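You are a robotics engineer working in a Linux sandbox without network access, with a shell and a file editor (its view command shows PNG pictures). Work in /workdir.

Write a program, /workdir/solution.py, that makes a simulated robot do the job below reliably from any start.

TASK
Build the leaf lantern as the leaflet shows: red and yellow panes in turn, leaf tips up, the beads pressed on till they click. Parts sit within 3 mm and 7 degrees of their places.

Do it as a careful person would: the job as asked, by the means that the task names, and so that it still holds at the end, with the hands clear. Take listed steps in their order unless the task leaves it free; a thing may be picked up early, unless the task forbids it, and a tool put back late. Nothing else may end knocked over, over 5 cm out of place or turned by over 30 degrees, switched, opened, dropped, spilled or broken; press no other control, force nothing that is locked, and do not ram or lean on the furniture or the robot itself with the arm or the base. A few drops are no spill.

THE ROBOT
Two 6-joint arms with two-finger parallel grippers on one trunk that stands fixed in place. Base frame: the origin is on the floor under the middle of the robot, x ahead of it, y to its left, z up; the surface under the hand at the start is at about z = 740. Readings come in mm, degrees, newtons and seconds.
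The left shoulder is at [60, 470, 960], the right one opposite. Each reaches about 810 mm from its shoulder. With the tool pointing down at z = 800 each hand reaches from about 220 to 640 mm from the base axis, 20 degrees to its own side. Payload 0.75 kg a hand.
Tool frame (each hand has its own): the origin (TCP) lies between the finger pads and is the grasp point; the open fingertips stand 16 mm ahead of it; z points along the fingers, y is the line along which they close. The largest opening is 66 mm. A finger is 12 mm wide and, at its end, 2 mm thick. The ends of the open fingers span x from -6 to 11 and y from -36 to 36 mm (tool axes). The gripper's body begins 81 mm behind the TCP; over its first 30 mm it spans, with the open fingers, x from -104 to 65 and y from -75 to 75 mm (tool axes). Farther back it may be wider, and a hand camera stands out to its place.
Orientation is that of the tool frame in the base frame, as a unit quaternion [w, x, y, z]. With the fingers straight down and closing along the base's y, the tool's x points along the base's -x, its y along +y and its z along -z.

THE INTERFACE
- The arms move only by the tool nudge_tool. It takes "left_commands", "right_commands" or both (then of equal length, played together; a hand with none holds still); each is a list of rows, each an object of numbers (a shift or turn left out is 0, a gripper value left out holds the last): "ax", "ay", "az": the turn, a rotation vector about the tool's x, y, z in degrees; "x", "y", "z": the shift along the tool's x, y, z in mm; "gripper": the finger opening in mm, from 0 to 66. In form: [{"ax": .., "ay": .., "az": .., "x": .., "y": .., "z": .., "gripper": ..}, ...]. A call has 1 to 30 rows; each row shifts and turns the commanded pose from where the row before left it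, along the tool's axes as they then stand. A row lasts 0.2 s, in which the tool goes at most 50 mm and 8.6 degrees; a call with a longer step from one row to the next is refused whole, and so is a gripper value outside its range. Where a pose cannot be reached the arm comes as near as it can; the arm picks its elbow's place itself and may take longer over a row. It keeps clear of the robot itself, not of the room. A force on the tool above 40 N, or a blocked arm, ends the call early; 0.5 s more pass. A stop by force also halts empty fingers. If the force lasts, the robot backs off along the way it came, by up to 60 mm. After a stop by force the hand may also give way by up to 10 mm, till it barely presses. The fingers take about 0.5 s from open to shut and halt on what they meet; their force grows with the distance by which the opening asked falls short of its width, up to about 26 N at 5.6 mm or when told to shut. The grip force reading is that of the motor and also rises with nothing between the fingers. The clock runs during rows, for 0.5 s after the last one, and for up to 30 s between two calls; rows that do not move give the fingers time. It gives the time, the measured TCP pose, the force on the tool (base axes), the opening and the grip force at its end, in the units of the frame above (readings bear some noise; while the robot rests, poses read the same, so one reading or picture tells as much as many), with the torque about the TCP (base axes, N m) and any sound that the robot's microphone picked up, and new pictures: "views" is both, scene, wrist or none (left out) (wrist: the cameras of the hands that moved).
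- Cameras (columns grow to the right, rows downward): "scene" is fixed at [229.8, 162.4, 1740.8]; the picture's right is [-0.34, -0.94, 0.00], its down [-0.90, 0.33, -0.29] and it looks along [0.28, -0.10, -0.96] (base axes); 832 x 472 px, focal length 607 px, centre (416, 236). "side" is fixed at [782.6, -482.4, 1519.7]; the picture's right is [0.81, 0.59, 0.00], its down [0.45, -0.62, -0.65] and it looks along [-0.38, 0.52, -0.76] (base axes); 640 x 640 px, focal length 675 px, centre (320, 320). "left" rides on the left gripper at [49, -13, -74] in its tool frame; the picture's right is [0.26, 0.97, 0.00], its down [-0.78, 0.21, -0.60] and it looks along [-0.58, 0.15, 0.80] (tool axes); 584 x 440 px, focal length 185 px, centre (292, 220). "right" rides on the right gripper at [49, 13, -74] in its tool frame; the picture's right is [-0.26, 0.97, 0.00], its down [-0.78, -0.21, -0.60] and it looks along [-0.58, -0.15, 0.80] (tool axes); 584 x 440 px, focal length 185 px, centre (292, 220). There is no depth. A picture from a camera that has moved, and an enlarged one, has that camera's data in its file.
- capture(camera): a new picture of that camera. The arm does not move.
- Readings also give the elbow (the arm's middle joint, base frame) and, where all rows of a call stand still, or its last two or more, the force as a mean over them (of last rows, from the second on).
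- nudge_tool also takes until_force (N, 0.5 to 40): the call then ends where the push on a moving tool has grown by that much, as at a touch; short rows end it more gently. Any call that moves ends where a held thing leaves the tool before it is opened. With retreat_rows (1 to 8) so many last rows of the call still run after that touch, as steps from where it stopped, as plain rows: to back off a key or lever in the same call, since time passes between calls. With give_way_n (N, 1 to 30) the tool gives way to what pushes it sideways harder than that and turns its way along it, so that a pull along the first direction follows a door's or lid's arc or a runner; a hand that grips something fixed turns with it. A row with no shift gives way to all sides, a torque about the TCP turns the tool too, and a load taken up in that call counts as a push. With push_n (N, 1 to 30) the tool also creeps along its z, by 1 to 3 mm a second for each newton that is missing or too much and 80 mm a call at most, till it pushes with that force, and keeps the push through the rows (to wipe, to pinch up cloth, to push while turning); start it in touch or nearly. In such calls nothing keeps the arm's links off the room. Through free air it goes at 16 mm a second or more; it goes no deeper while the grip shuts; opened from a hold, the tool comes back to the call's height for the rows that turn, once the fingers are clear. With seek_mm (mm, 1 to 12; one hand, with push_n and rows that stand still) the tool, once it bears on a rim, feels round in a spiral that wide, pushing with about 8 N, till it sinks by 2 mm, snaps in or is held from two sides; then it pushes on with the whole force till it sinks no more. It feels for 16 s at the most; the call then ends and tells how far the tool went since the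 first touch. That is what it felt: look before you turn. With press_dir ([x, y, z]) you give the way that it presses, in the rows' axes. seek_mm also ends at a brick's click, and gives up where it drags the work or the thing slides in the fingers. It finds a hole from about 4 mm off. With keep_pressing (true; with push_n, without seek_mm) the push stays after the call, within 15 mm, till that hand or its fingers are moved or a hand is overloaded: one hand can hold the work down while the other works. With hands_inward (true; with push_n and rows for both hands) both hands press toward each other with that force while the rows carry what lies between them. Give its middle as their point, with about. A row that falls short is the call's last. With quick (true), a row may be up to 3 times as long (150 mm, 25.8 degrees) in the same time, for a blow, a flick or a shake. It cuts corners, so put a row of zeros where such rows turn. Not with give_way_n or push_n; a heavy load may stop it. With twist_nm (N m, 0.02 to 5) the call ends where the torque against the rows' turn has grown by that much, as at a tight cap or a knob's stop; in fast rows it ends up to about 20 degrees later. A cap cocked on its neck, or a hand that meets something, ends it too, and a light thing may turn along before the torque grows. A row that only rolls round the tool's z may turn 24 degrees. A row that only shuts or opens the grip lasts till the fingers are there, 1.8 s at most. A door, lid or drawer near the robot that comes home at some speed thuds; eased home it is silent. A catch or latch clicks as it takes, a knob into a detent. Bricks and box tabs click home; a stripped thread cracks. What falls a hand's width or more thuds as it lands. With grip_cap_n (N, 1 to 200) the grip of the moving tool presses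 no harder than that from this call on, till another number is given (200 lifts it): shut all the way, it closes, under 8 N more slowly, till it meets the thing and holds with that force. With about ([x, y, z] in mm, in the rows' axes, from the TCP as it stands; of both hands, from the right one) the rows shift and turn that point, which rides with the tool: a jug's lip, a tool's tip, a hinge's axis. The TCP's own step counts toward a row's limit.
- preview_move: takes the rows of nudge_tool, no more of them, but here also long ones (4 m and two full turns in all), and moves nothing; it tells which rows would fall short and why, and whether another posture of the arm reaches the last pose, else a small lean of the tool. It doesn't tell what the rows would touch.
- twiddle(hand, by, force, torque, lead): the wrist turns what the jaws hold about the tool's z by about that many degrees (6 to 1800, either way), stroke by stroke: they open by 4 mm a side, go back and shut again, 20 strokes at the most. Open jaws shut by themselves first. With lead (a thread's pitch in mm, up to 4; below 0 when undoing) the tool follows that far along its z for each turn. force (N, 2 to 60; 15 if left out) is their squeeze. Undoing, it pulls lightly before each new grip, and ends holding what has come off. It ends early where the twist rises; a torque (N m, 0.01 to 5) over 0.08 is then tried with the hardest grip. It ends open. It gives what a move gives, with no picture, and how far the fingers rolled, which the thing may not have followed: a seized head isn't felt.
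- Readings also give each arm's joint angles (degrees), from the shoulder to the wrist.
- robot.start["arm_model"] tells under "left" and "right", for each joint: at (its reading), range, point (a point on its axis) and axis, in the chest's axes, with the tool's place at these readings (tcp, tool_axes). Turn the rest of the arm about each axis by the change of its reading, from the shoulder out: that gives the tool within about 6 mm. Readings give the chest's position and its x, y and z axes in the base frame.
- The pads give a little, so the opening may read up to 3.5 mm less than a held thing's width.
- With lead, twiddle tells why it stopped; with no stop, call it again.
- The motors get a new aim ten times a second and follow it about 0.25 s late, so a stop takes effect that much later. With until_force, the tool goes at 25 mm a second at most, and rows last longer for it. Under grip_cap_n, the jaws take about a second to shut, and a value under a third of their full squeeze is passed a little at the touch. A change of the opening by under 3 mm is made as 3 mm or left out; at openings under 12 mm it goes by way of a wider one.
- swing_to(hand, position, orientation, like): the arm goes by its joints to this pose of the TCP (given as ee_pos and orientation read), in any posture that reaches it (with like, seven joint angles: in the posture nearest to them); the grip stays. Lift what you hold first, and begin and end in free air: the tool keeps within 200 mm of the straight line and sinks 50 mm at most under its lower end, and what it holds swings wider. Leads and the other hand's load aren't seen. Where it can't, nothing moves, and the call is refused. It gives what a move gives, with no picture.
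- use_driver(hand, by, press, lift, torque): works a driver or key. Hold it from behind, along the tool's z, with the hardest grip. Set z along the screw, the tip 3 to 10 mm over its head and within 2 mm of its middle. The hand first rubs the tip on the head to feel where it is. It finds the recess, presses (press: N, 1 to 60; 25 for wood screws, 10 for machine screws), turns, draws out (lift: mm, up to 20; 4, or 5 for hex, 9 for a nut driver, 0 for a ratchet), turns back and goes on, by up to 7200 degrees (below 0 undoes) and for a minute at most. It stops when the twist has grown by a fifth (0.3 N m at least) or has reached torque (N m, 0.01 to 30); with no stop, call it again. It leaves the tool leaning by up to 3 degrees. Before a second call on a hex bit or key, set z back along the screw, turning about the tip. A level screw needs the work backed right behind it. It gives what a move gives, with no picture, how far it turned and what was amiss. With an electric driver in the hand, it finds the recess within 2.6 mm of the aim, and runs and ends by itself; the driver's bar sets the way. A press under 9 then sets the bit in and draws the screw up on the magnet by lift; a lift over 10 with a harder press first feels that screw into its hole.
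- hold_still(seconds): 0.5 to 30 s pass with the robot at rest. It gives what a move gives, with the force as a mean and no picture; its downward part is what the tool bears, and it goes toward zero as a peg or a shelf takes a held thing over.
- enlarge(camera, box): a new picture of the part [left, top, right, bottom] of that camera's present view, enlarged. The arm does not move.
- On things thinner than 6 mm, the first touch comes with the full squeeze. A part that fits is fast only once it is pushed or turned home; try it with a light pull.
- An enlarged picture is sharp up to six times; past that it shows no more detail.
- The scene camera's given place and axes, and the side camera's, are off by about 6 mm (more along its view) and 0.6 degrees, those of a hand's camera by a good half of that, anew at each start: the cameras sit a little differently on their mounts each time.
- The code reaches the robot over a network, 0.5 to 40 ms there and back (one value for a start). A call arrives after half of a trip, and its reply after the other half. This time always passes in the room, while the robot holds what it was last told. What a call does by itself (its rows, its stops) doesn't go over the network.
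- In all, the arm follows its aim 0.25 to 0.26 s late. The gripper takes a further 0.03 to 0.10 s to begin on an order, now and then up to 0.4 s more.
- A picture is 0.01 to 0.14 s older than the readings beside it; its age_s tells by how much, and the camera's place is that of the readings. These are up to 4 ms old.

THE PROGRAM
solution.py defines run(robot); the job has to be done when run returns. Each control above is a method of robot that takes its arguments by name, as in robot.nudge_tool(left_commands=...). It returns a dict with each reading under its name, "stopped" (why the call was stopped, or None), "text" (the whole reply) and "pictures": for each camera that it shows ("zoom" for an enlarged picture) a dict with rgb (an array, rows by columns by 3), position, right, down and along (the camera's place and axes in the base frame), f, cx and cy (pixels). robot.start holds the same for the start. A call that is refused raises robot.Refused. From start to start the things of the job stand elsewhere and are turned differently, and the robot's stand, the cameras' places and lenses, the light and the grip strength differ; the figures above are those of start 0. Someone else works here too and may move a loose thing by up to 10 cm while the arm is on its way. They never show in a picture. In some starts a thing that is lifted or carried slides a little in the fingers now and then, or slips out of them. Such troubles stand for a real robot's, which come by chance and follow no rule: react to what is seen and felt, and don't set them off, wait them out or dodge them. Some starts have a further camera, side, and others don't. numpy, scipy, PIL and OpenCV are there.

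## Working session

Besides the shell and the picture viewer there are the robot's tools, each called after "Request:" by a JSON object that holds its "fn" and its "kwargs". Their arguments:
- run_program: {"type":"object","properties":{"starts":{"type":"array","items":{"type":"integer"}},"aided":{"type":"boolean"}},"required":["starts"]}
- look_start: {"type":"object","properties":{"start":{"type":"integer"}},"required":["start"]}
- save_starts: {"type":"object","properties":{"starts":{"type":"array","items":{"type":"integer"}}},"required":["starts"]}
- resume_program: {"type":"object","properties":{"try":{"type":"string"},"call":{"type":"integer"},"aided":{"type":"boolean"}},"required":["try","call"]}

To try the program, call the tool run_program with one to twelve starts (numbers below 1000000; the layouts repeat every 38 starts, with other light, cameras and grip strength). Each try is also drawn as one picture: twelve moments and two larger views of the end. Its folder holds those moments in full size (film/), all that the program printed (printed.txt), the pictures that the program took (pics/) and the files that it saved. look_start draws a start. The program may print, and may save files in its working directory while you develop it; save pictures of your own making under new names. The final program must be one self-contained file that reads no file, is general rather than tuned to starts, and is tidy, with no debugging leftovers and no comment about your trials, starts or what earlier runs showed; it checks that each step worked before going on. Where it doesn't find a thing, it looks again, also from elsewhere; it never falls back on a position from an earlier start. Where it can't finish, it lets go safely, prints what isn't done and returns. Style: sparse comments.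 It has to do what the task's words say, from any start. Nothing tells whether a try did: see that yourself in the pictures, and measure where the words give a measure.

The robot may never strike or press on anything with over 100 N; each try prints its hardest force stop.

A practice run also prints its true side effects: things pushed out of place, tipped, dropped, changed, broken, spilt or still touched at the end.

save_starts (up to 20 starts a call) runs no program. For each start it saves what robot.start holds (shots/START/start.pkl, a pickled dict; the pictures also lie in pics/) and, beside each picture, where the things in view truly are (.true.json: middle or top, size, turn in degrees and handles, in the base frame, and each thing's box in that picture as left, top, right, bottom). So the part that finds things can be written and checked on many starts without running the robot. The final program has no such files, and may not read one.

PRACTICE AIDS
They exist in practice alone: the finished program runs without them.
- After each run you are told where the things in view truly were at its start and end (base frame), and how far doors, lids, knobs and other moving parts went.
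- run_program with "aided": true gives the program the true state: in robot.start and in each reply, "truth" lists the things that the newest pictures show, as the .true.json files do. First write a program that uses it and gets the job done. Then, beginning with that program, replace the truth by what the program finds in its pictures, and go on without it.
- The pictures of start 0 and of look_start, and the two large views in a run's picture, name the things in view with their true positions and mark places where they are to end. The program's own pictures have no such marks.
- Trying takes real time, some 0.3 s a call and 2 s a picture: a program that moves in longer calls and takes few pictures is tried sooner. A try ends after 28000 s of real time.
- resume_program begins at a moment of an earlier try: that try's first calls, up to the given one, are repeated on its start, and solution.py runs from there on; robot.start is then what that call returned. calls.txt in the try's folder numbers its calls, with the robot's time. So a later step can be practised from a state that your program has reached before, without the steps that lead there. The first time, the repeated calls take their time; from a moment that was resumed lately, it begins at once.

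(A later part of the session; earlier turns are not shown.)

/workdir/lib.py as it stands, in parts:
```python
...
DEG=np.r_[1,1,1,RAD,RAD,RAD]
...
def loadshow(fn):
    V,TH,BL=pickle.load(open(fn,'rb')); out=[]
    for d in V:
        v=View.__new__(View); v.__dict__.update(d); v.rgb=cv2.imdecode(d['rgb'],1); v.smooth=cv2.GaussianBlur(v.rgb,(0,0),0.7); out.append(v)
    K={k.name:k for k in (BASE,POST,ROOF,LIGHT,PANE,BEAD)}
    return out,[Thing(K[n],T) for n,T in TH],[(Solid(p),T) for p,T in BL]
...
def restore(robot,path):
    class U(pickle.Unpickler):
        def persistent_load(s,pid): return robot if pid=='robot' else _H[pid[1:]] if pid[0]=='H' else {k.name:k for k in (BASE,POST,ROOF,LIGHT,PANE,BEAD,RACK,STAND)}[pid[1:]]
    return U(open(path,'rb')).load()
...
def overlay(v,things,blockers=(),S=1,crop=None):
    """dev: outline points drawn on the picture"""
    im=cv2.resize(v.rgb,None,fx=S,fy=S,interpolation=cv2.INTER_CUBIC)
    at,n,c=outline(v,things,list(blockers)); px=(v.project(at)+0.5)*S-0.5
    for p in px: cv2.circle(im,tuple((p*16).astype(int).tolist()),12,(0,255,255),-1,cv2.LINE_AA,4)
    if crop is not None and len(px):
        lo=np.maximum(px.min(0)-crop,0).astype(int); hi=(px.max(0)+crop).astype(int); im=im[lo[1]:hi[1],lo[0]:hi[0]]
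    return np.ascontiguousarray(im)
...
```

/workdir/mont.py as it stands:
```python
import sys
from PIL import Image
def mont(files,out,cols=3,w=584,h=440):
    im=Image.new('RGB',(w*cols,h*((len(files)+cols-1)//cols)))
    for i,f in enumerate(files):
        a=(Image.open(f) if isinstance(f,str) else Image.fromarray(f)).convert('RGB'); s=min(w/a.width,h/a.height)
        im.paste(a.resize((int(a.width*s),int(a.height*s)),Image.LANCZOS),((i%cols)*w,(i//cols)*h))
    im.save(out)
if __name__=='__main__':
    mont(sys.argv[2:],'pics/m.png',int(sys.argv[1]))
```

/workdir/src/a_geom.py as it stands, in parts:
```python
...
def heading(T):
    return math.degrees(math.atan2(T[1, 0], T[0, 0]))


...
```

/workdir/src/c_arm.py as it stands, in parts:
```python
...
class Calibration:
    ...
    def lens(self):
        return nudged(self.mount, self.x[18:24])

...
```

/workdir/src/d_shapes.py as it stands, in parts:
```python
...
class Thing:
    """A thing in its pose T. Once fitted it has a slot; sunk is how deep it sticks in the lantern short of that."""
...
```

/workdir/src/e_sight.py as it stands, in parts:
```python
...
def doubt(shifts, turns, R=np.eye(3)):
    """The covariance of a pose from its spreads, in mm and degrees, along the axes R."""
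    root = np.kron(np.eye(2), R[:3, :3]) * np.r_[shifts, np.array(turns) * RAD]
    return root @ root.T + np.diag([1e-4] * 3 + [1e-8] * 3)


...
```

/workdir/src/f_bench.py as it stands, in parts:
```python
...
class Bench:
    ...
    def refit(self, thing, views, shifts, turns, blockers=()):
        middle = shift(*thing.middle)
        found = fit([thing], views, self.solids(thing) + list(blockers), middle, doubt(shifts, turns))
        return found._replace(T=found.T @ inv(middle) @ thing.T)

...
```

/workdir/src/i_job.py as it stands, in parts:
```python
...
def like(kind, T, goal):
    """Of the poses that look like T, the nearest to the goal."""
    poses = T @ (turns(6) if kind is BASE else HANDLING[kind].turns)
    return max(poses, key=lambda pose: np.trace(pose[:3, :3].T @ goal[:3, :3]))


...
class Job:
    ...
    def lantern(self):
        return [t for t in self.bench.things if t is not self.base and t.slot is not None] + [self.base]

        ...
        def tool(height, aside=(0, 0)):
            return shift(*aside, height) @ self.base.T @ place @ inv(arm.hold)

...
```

View /workdir/pics/m.png

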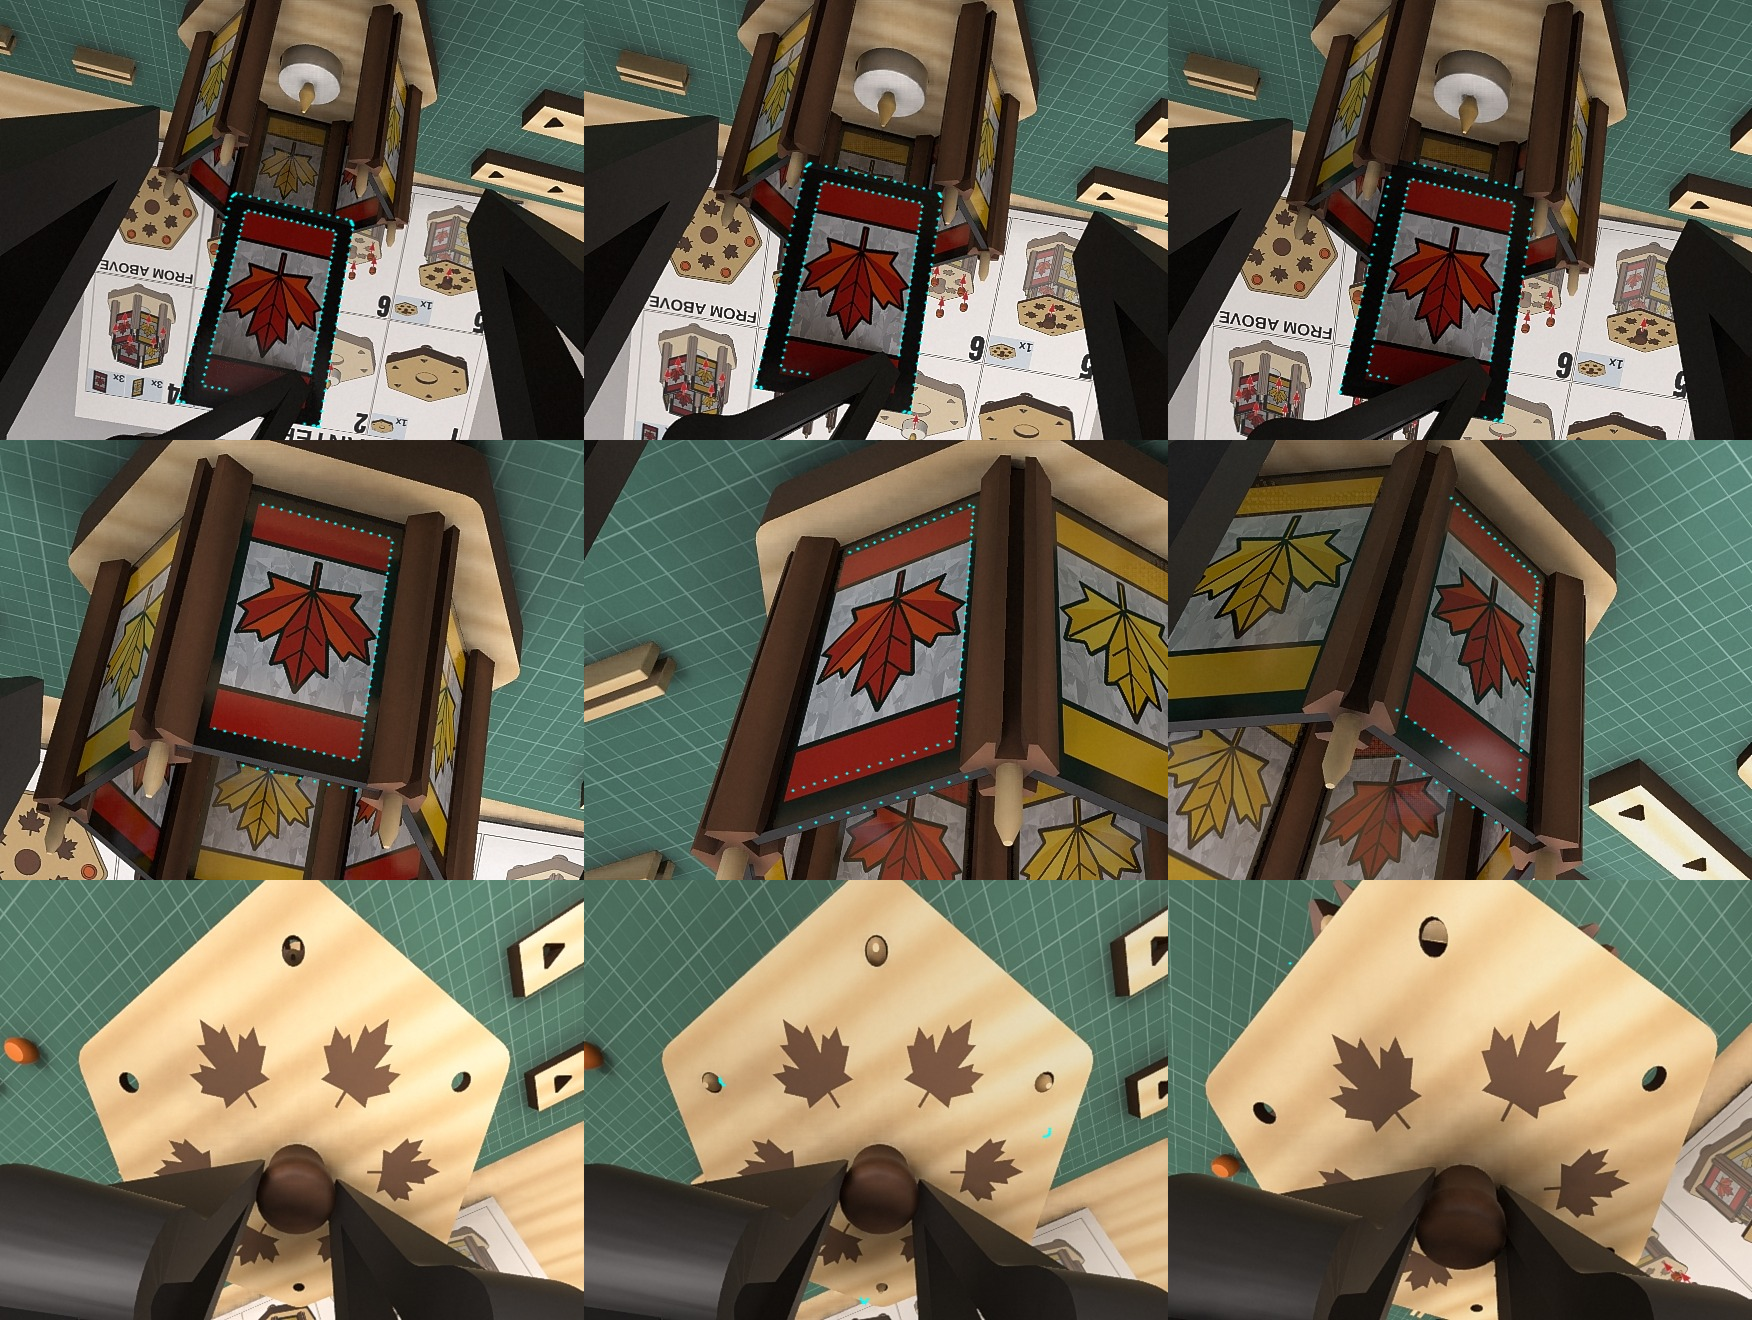

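```bash
cd /workdir; cat t10.py | head -20; ls runs/023_start42/ck*; cat > t14.py <<'E'
from lib import *
import glob
job=restore(None,'runs/023_start42/'+sys.argv[1]); 
V,TH,BL=loadshow(glob.glob('runs/023_start42/show/148_*.pkl')[0])
nom=Thing(PANE,job.base.T@SLOTS[PANE][2]); print(gap(like(PANE,nom.T,TH[0].T),TH[0].T)/DEG)
ims=[]
for v in V:
    ims.append(overlay(v,job.lantern()+[nom],[],2))
    print(job.bench.refit(nom,[v],(.7,.7,.5),(.7,.7,1))[2:])
Image.fromarray(np.vstack([np.hstack(ims[:2]),np.hstack([ims[2],ims[2]*0])])).save('pics/o.png')
E
python3 t14.py $(grep -A2 -m1 TROUBLE runs/023_start42/log.txt | grep -o 'checkpoint [0-9]*' | awk '{printf "ck_%04d.pkl",$2}')
```

```text
from lib import *
import mont
def wire(v,t,S=1.5,col=(255,0,255)):
    im=cv2.resize(v.rgb,None,fx=S,fy=S,interpolation=cv2.INTER_CUBIC)
    for s in t.kind.solids:
        for a,b,f,g in s.edges:
            p=(v.project(apply(t.T,np.array([a,b])))+0.5)*S-0.5
            cv2.line(im,*[tuple((x*16).astype(int).tolist()) for x in p],col,1,cv2.LINE_AA,4)
    return im
if __name__=='__main__':
  ims=[]
  for n in ('122_locate_pane','123_hold_pane','124_hold_pane','128_hold_pane'):
    V,TH,BL=loadshow('runs/018_start4/show/%s.pkl'%n)
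    ims.append(wire(V[-1],TH[0],1.3))
  mont.mont(ims,'pics/m.png',2,759,572)
runs/023_start42/ck_0039.pkl
runs/023_start42/ck_0082.pkl
runs/023_start42/ck_0115.pkl
runs/023_start42/ck_0153.pkl
runs/023_start42/ck_0208.pkl
runs/023_start42/ck_0242.pkl
runs/023_start42/ck_0278.pkl
runs/023_start42/ck_0312.pkl
runs/023_start42/ck_0357.pkl
runs/023_start42/ck_0437.pkl
runs/023_start42/ck_0471.pkl
runs/023_start42/ck_0511.pkl
runs/023_start42/ck_0552.pkl
runs/023_start42/ck_0604.pkl
runs/023_start42/ck_0650.pkl
runs/023_start42/ck_0651.pkl
[-3.75 -2.28 -1.85  0.14  0.46  1.04]
(0.10684530677440264, 12)
(0.26387380109292874, 11)
(0.2931634112966907, 11)
```

View /workdir/pics/o.png

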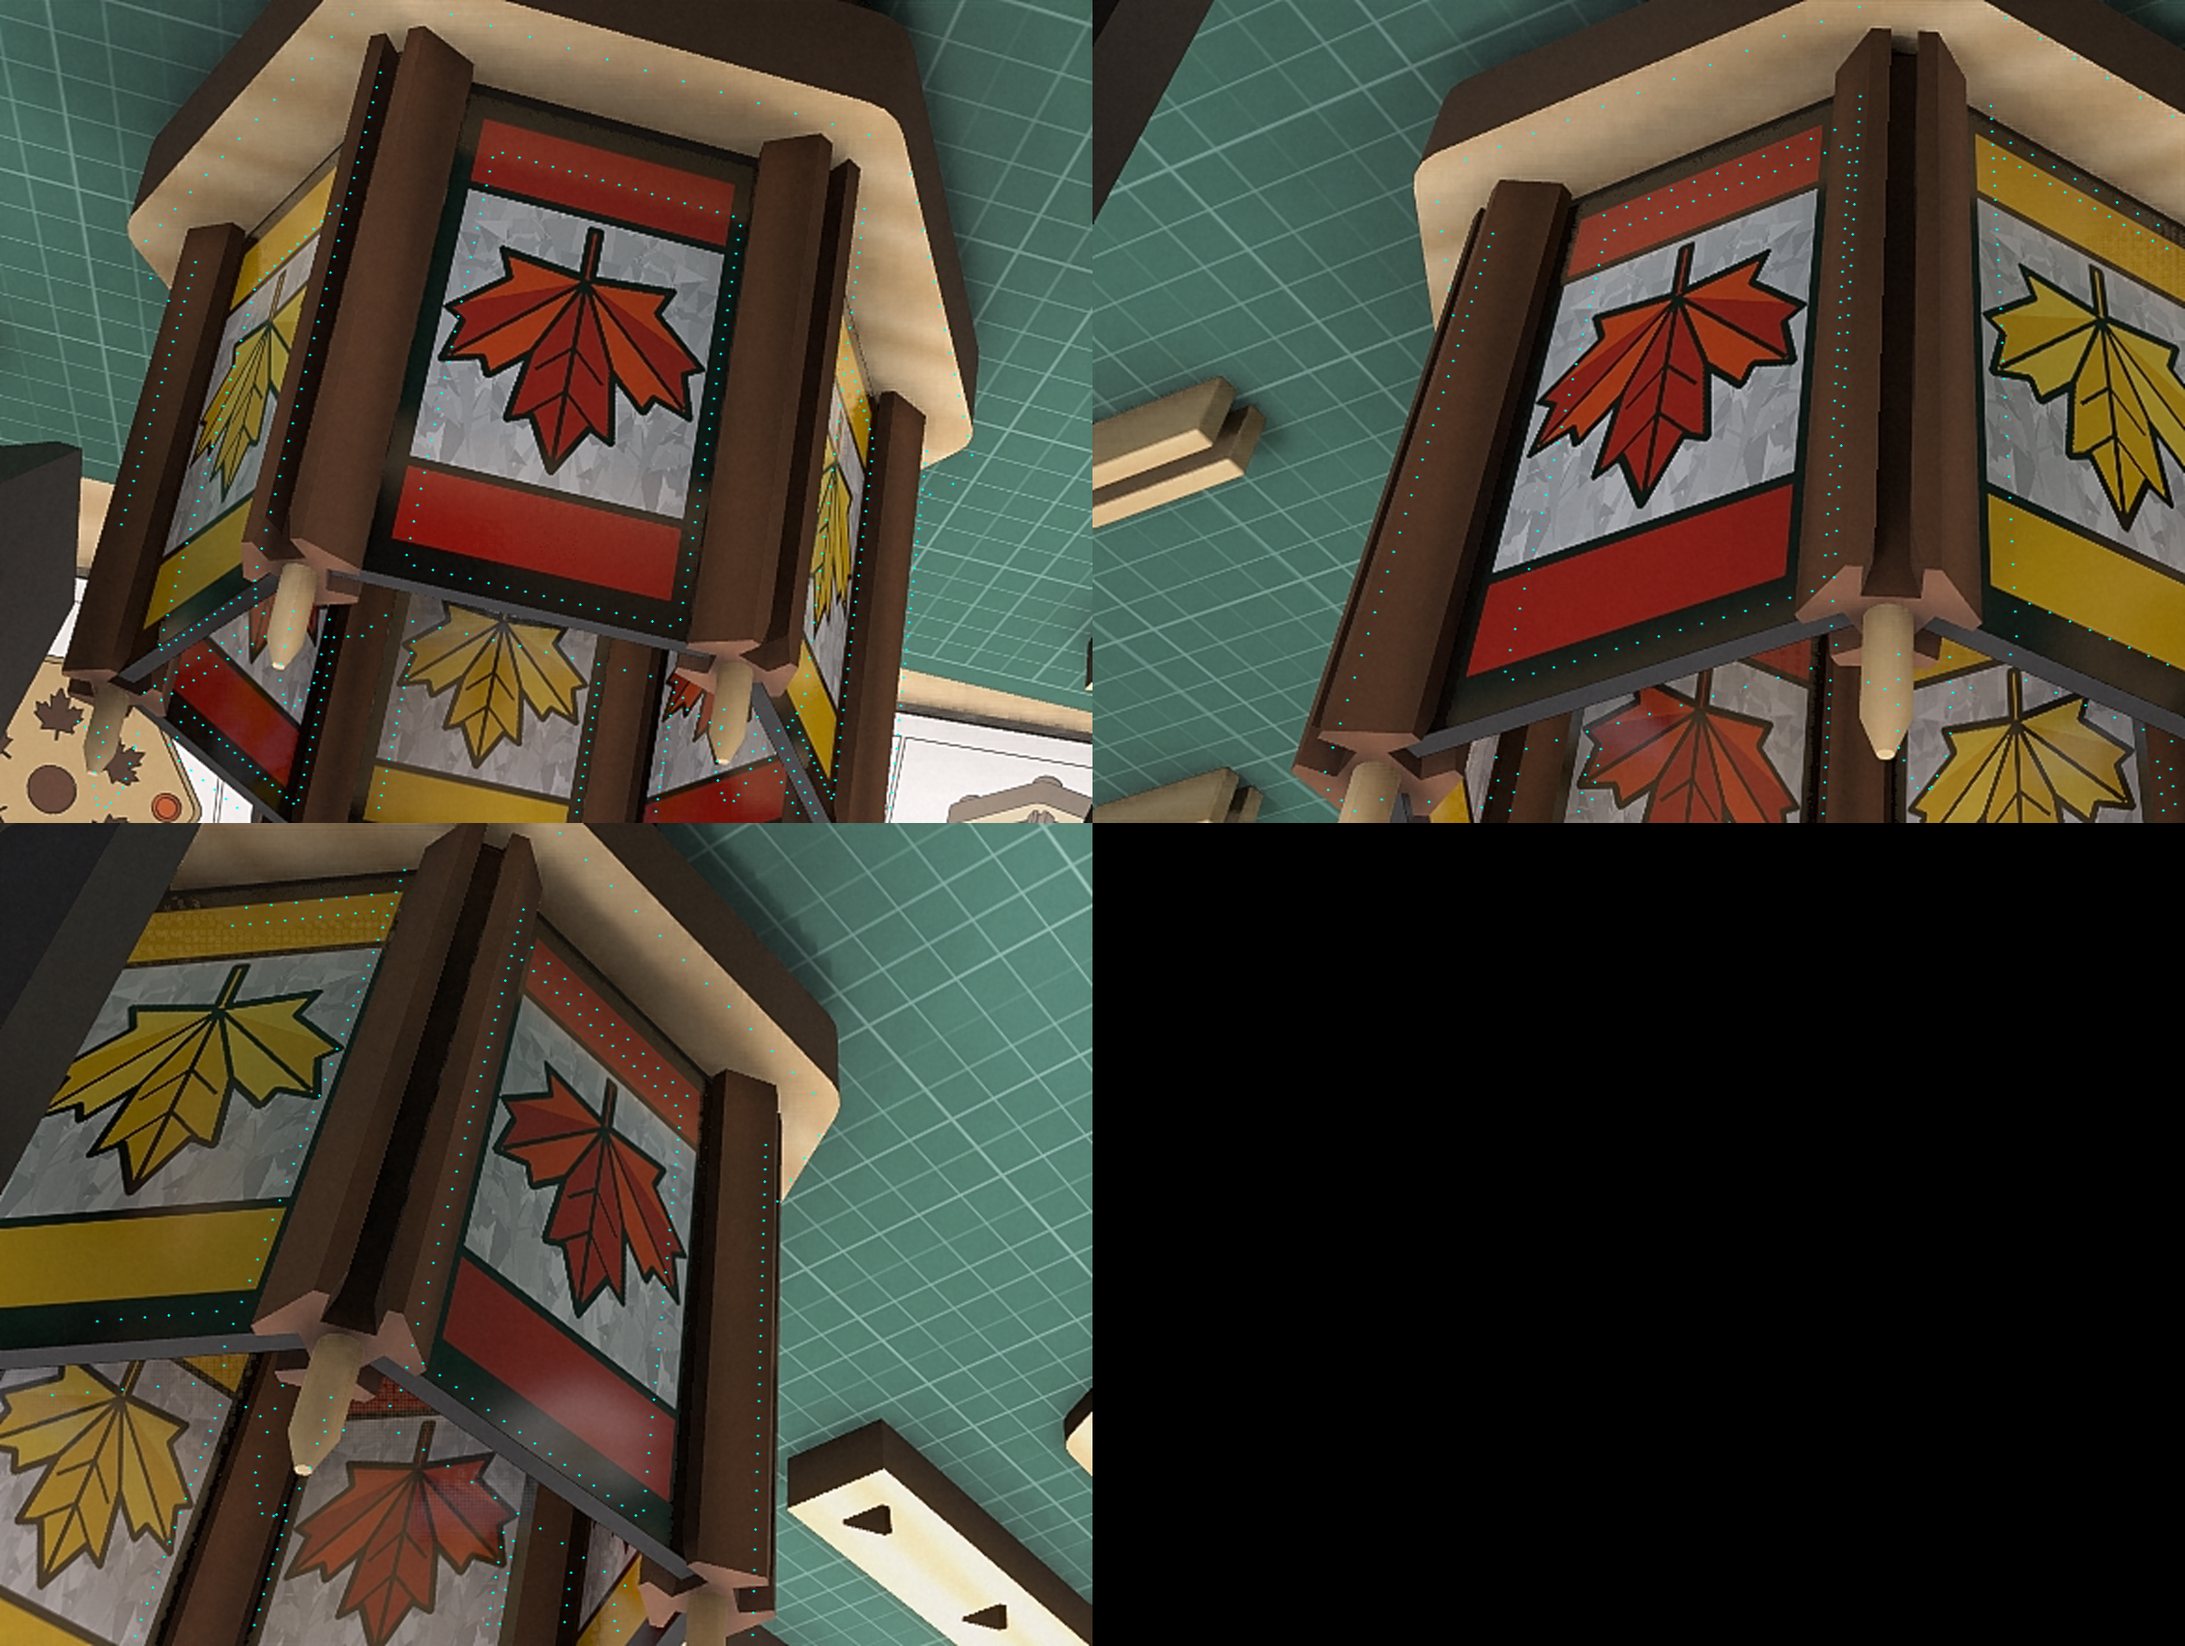

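```bash
cd /workdir; cat > t14.py <<'E'
from lib import *
import glob
for ck in ('ck_0552.pkl','ck_0604.pkl'):
  job=restore(None,'runs/023_start42/'+ck); print(job.base.T[:3,3],heading(job.base.T),[(t.kind.name,t.slot,np.round(gap(job.base.T@SLOTS[t.kind][t.slot],t.T)[:3],1)) for t in job.lantern()[:-1]][:3])
V,TH,BL=loadshow(glob.glob('runs/023_start42/show/148_*.pkl')[0])
parts=job.lantern()
for v in V:
    f=fit(parts,[v],[],job.base.T,doubt((2.5,2.5,1.5),(.05,.05,.5))); print(gap(job.base.T,f.T)/DEG,f.share,f.count,np.sqrt(np.diag(f.cov))/DEG)
    f=fit(parts,[v],[],job.base.T,doubt((4,4,4),(.5,.5,.5)),5); print(gap(job.base.T,f.T)/DEG,f.share,f.count,np.sqrt(np.diag(f.cov))/DEG)
E
python3 t14.py; grep -n -B12 'checkpoint 604' runs/023_start42/log.txt | cut -c1-100 | head -3
```

```text
[470.62 100.4   -0.  ] 30.361410808257503 [('post', 1, array([ 0., -0., -0.])), ('post', 4, array([-0.,  0., -0.])), ('post', 5, array([ 0.,  0., -0.]))]
[470.51 100.83  -0.  ] 30.011614115799382 [('post', 1, array([ 0., -0., -0.])), ('post', 4, array([-0.,  0., -0.])), ('post', 5, array([ 0.,  0., -0.]))]
[-5.26 -2.11 -0.45  0.03 -0.   -0.17] 0.49051606244492557 432 [0.22 0.07 0.19 0.04 0.05 0.06]
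[-5.38 -1.96 -0.41  0.18  0.04 -0.24] 0.4889949039709627 430 [0.37 0.12 0.2  0.08 0.22 0.06]
[-0.87 -3.52 -2.28 -0.   -0.   -0.5 ] 0.45539901396127613 306 [0.26 0.19 0.3  0.05 0.05 0.07]
[-3.21 -0.59  0.42  0.11  0.04  0.83] 0.454517016225558 304 [0.31 0.25 0.43 0.11 0.17 0.1 ]
[-3.95 -0.35 -0.45 -0.01 -0.    0.26] 0.5284387179759868 269 [0.24 0.21 0.38 0.05 0.05 0.06]
[-4.05 -0.5  -0.68 -0.14  0.11  0.26] 0.5343621275898901 270 [0.28 0.23 0.52 0.17 0.2  0.06]
518-   T  base 482,90/-90/0 | pa@0 r54 z29 t0 | pa@120 r53 z29 t0 | pa@181 r54 z29 t0 | pa@241 r54 z
519-    #146
520-  watch [ 1.38 -1.11  0.41  0.01  0.   -0.33] 0.69 195
```

```bash
cd /workdir; cat > t14.py <<'E'
from lib import *
import glob
job=restore(None,'runs/023_start42/ck_0604.pkl')
V,TH,BL=loadshow(glob.glob('runs/023_start42/show/148_*.pkl')[0])
parts=job.lantern(); nom=Thing(PANE,job.base.T@SLOTS[PANE][2]); L=job.arms[0]
for v in V:
    T0=L.cal.tool(v.q)@L.cal.lens(); print('corr',gap(T0,v.T)/DEG)
    for T in (T0,v.T):
        v.T=T
        f=fit(parts,[v],nom.solids,job.base.T,doubt((2.5,2.5,1.5),(.05,.05,.5))); print(gap(job.base.T,f.T)/DEG,f.share,f.count,np.sqrt(np.diag(f.cov))/DEG)
E
python3 t14.py; grep -n 'watch' runs/023_start4[275]/log.txt | cut -c1-100 | awk 'NR%3==0'
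```

```text
corr [ 0.86 -0.39 -4.4   0.05 -0.01  0.04]
[-2.85 -1.01  3.47  0.01 -0.01 -0.04] 0.7583045298681745 296 [0.21 0.07 0.18 0.04 0.05 0.05]
[-5.05 -2.   -0.37  0.02 -0.   -0.05] 0.6480934800064456 288 [0.23 0.07 0.19 0.04 0.05 0.07]
corr [-2.83 -1.19 -1.35 -0.02 -0.01  0.31]
[ 1.37 -1.24  0.45  0.01  0.   -0.31] 0.6925353577169477 195 [0.24 0.18 0.28 0.05 0.05 0.06]
[-1.2  -2.94 -1.7   0.   -0.01 -0.15] 0.622688588321205 189 [0.26 0.2  0.3  0.05 0.05 0.09]
corr [-1.93  3.8  -3.91  0.01 -0.01 -0.71]
[-1.12 -1.74  3.04 -0.01  0.01  0.71] 0.7841510084828195 185 [0.25 0.21 0.39 0.05 0.05 0.06]
[-3.91 -0.33 -0.49 -0.01  0.    0.25] 0.7297136210715859 174 [0.25 0.22 0.39 0.05 0.05 0.06]
runs/023_start42/log.txt:57:  watch [ 0.1  -0.01  0.03  0.   -0.    0.03] 1.0 43
runs/023_start42/log.txt:182:  watch [ 0.05 -0.01  0.58 -0.    0.    0.15] 0.84 75
runs/023_start42/log.txt:281:  watch [-0.27  0.22  0.66 -0.    0.    0.43] 0.98 46
runs/023_start42/log.txt:311:  watch [ 0.41 -0.22  0.11 -0.01 -0.02  0.54] 0.67 341
runs/023_start42/log.txt:349:  watch [ 0.2   0.02  0.23 -0.   -0.02  0.25] 0.57 342
runs/023_start42/log.txt:372:  watch [-0.71  0.94  0.84  0.01 -0.01  0.11] 0.55 331
runs/023_start42/log.txt:444:  watch [ 0.07 -0.49 -0.24 -0.01 -0.01  0.01] 0.66 463
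runs/023_start42/log.txt:474:  watch [ 0.01 -0.51 -0.34 -0.   -0.01  0.09] 0.63 568
runs/023_start42/log.txt:502:  watch [-1.09 -0.5   1.    0.01  0.01  0.53] 0.67 488
runs/023_start42/log.txt:520:  watch [ 1.38 -1.11  0.41  0.01  0.   -0.33] 0.69 195
runs/023_start42/log.txt:548:  watch [ 0.43 -1.92  0.85  0.    0.   -0.05] 0.48 95
runs/023_start42/log.txt:565:  watch [ 2.71  2.87  3.02  0.01 -0.   -0.17] 0.59 150
runs/023_start45/log.txt:54:  watch [0. 0. 0. 0. 0. 0.] 0.0 0
runs/023_start45/log.txt:123:  watch [-0.15 -0.17 -0.05  0.   -0.    0.24] 1.0 56
runs/023_start45/log.txt:248:  watch [ 0.38  0.13 -0.2   0.    0.    0.59] 0.94 67
runs/023_start45/log.txt:303:  watch [ 0.63 -0.35 -0.21 -0.03 -0.03  0.2 ] 0.69 365
runs/023_start45/log.txt:343:  watch [-0.44  0.47  0.15 -0.02 -0.01 -0.22] 0.56 340
runs/023_start45/log.txt:363:  watch [-0.71  0.61  0.35 -0.02 -0.01  0.06] 0.57 289
runs/023_start45/log.txt:445:  watch [-0.15  0.31  0.33 -0.   -0.02 -0.51] 0.68 616
runs/023_start45/log.txt:466:  watch [-0.67  1.07  1.04 -0.03  0.03 -0.1 ] 0.52 549
runs/023_start45/log.txt:496:  watch [ 1.07 -0.04 -0.33  0.01  0.01 -0.11] 0.64 672
runs/023_start45/log.txt:516:  watch [ 2.    0.02 -1.37  0.01  0.02  0.22] 0.51 478
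runs/023_start47/log.txt:57:  watch [-0.09 -0.1   0.1   0.    0.    0.02] 1.0 15
runs/023_start47/log.txt:169:  watch [-0.37  0.27  0.17 -0.    0.   -0.03] 0.94 53
runs/023_start47/log.txt:268:  watch [-0.05  0.07  0.99  0.    0.   -0.01] 0.98 50
runs/023_start47/log.txt:298:  watch [ 0.11  0.31  0.14 -0.01 -0.02 -0.02] 0.54 346
runs/023_start47/log.txt:326:  watch [-0.07 -0.41 -0.26 -0.01 -0.02  0.  ] 0.59 335
runs/023_start47/log.txt:373:  watch [-0.   -0.18 -0.11 -0.01 -0.    0.08] 0.7 268
runs/023_start47/log.txt:428:  watch [ 0.29 -0.14  0.07 -0.02 -0.02  0.05] 0.64 601
runs/023_start47/log.txt:458:  watch [ 0.09  0.15 -0.16 -0.02 -0.01 -0.01] 0.61 700
runs/023_start47/log.txt:478:  watch [-0.65  0.41  0.07 -0.03 -0.01 -0.24] 0.6 489
```

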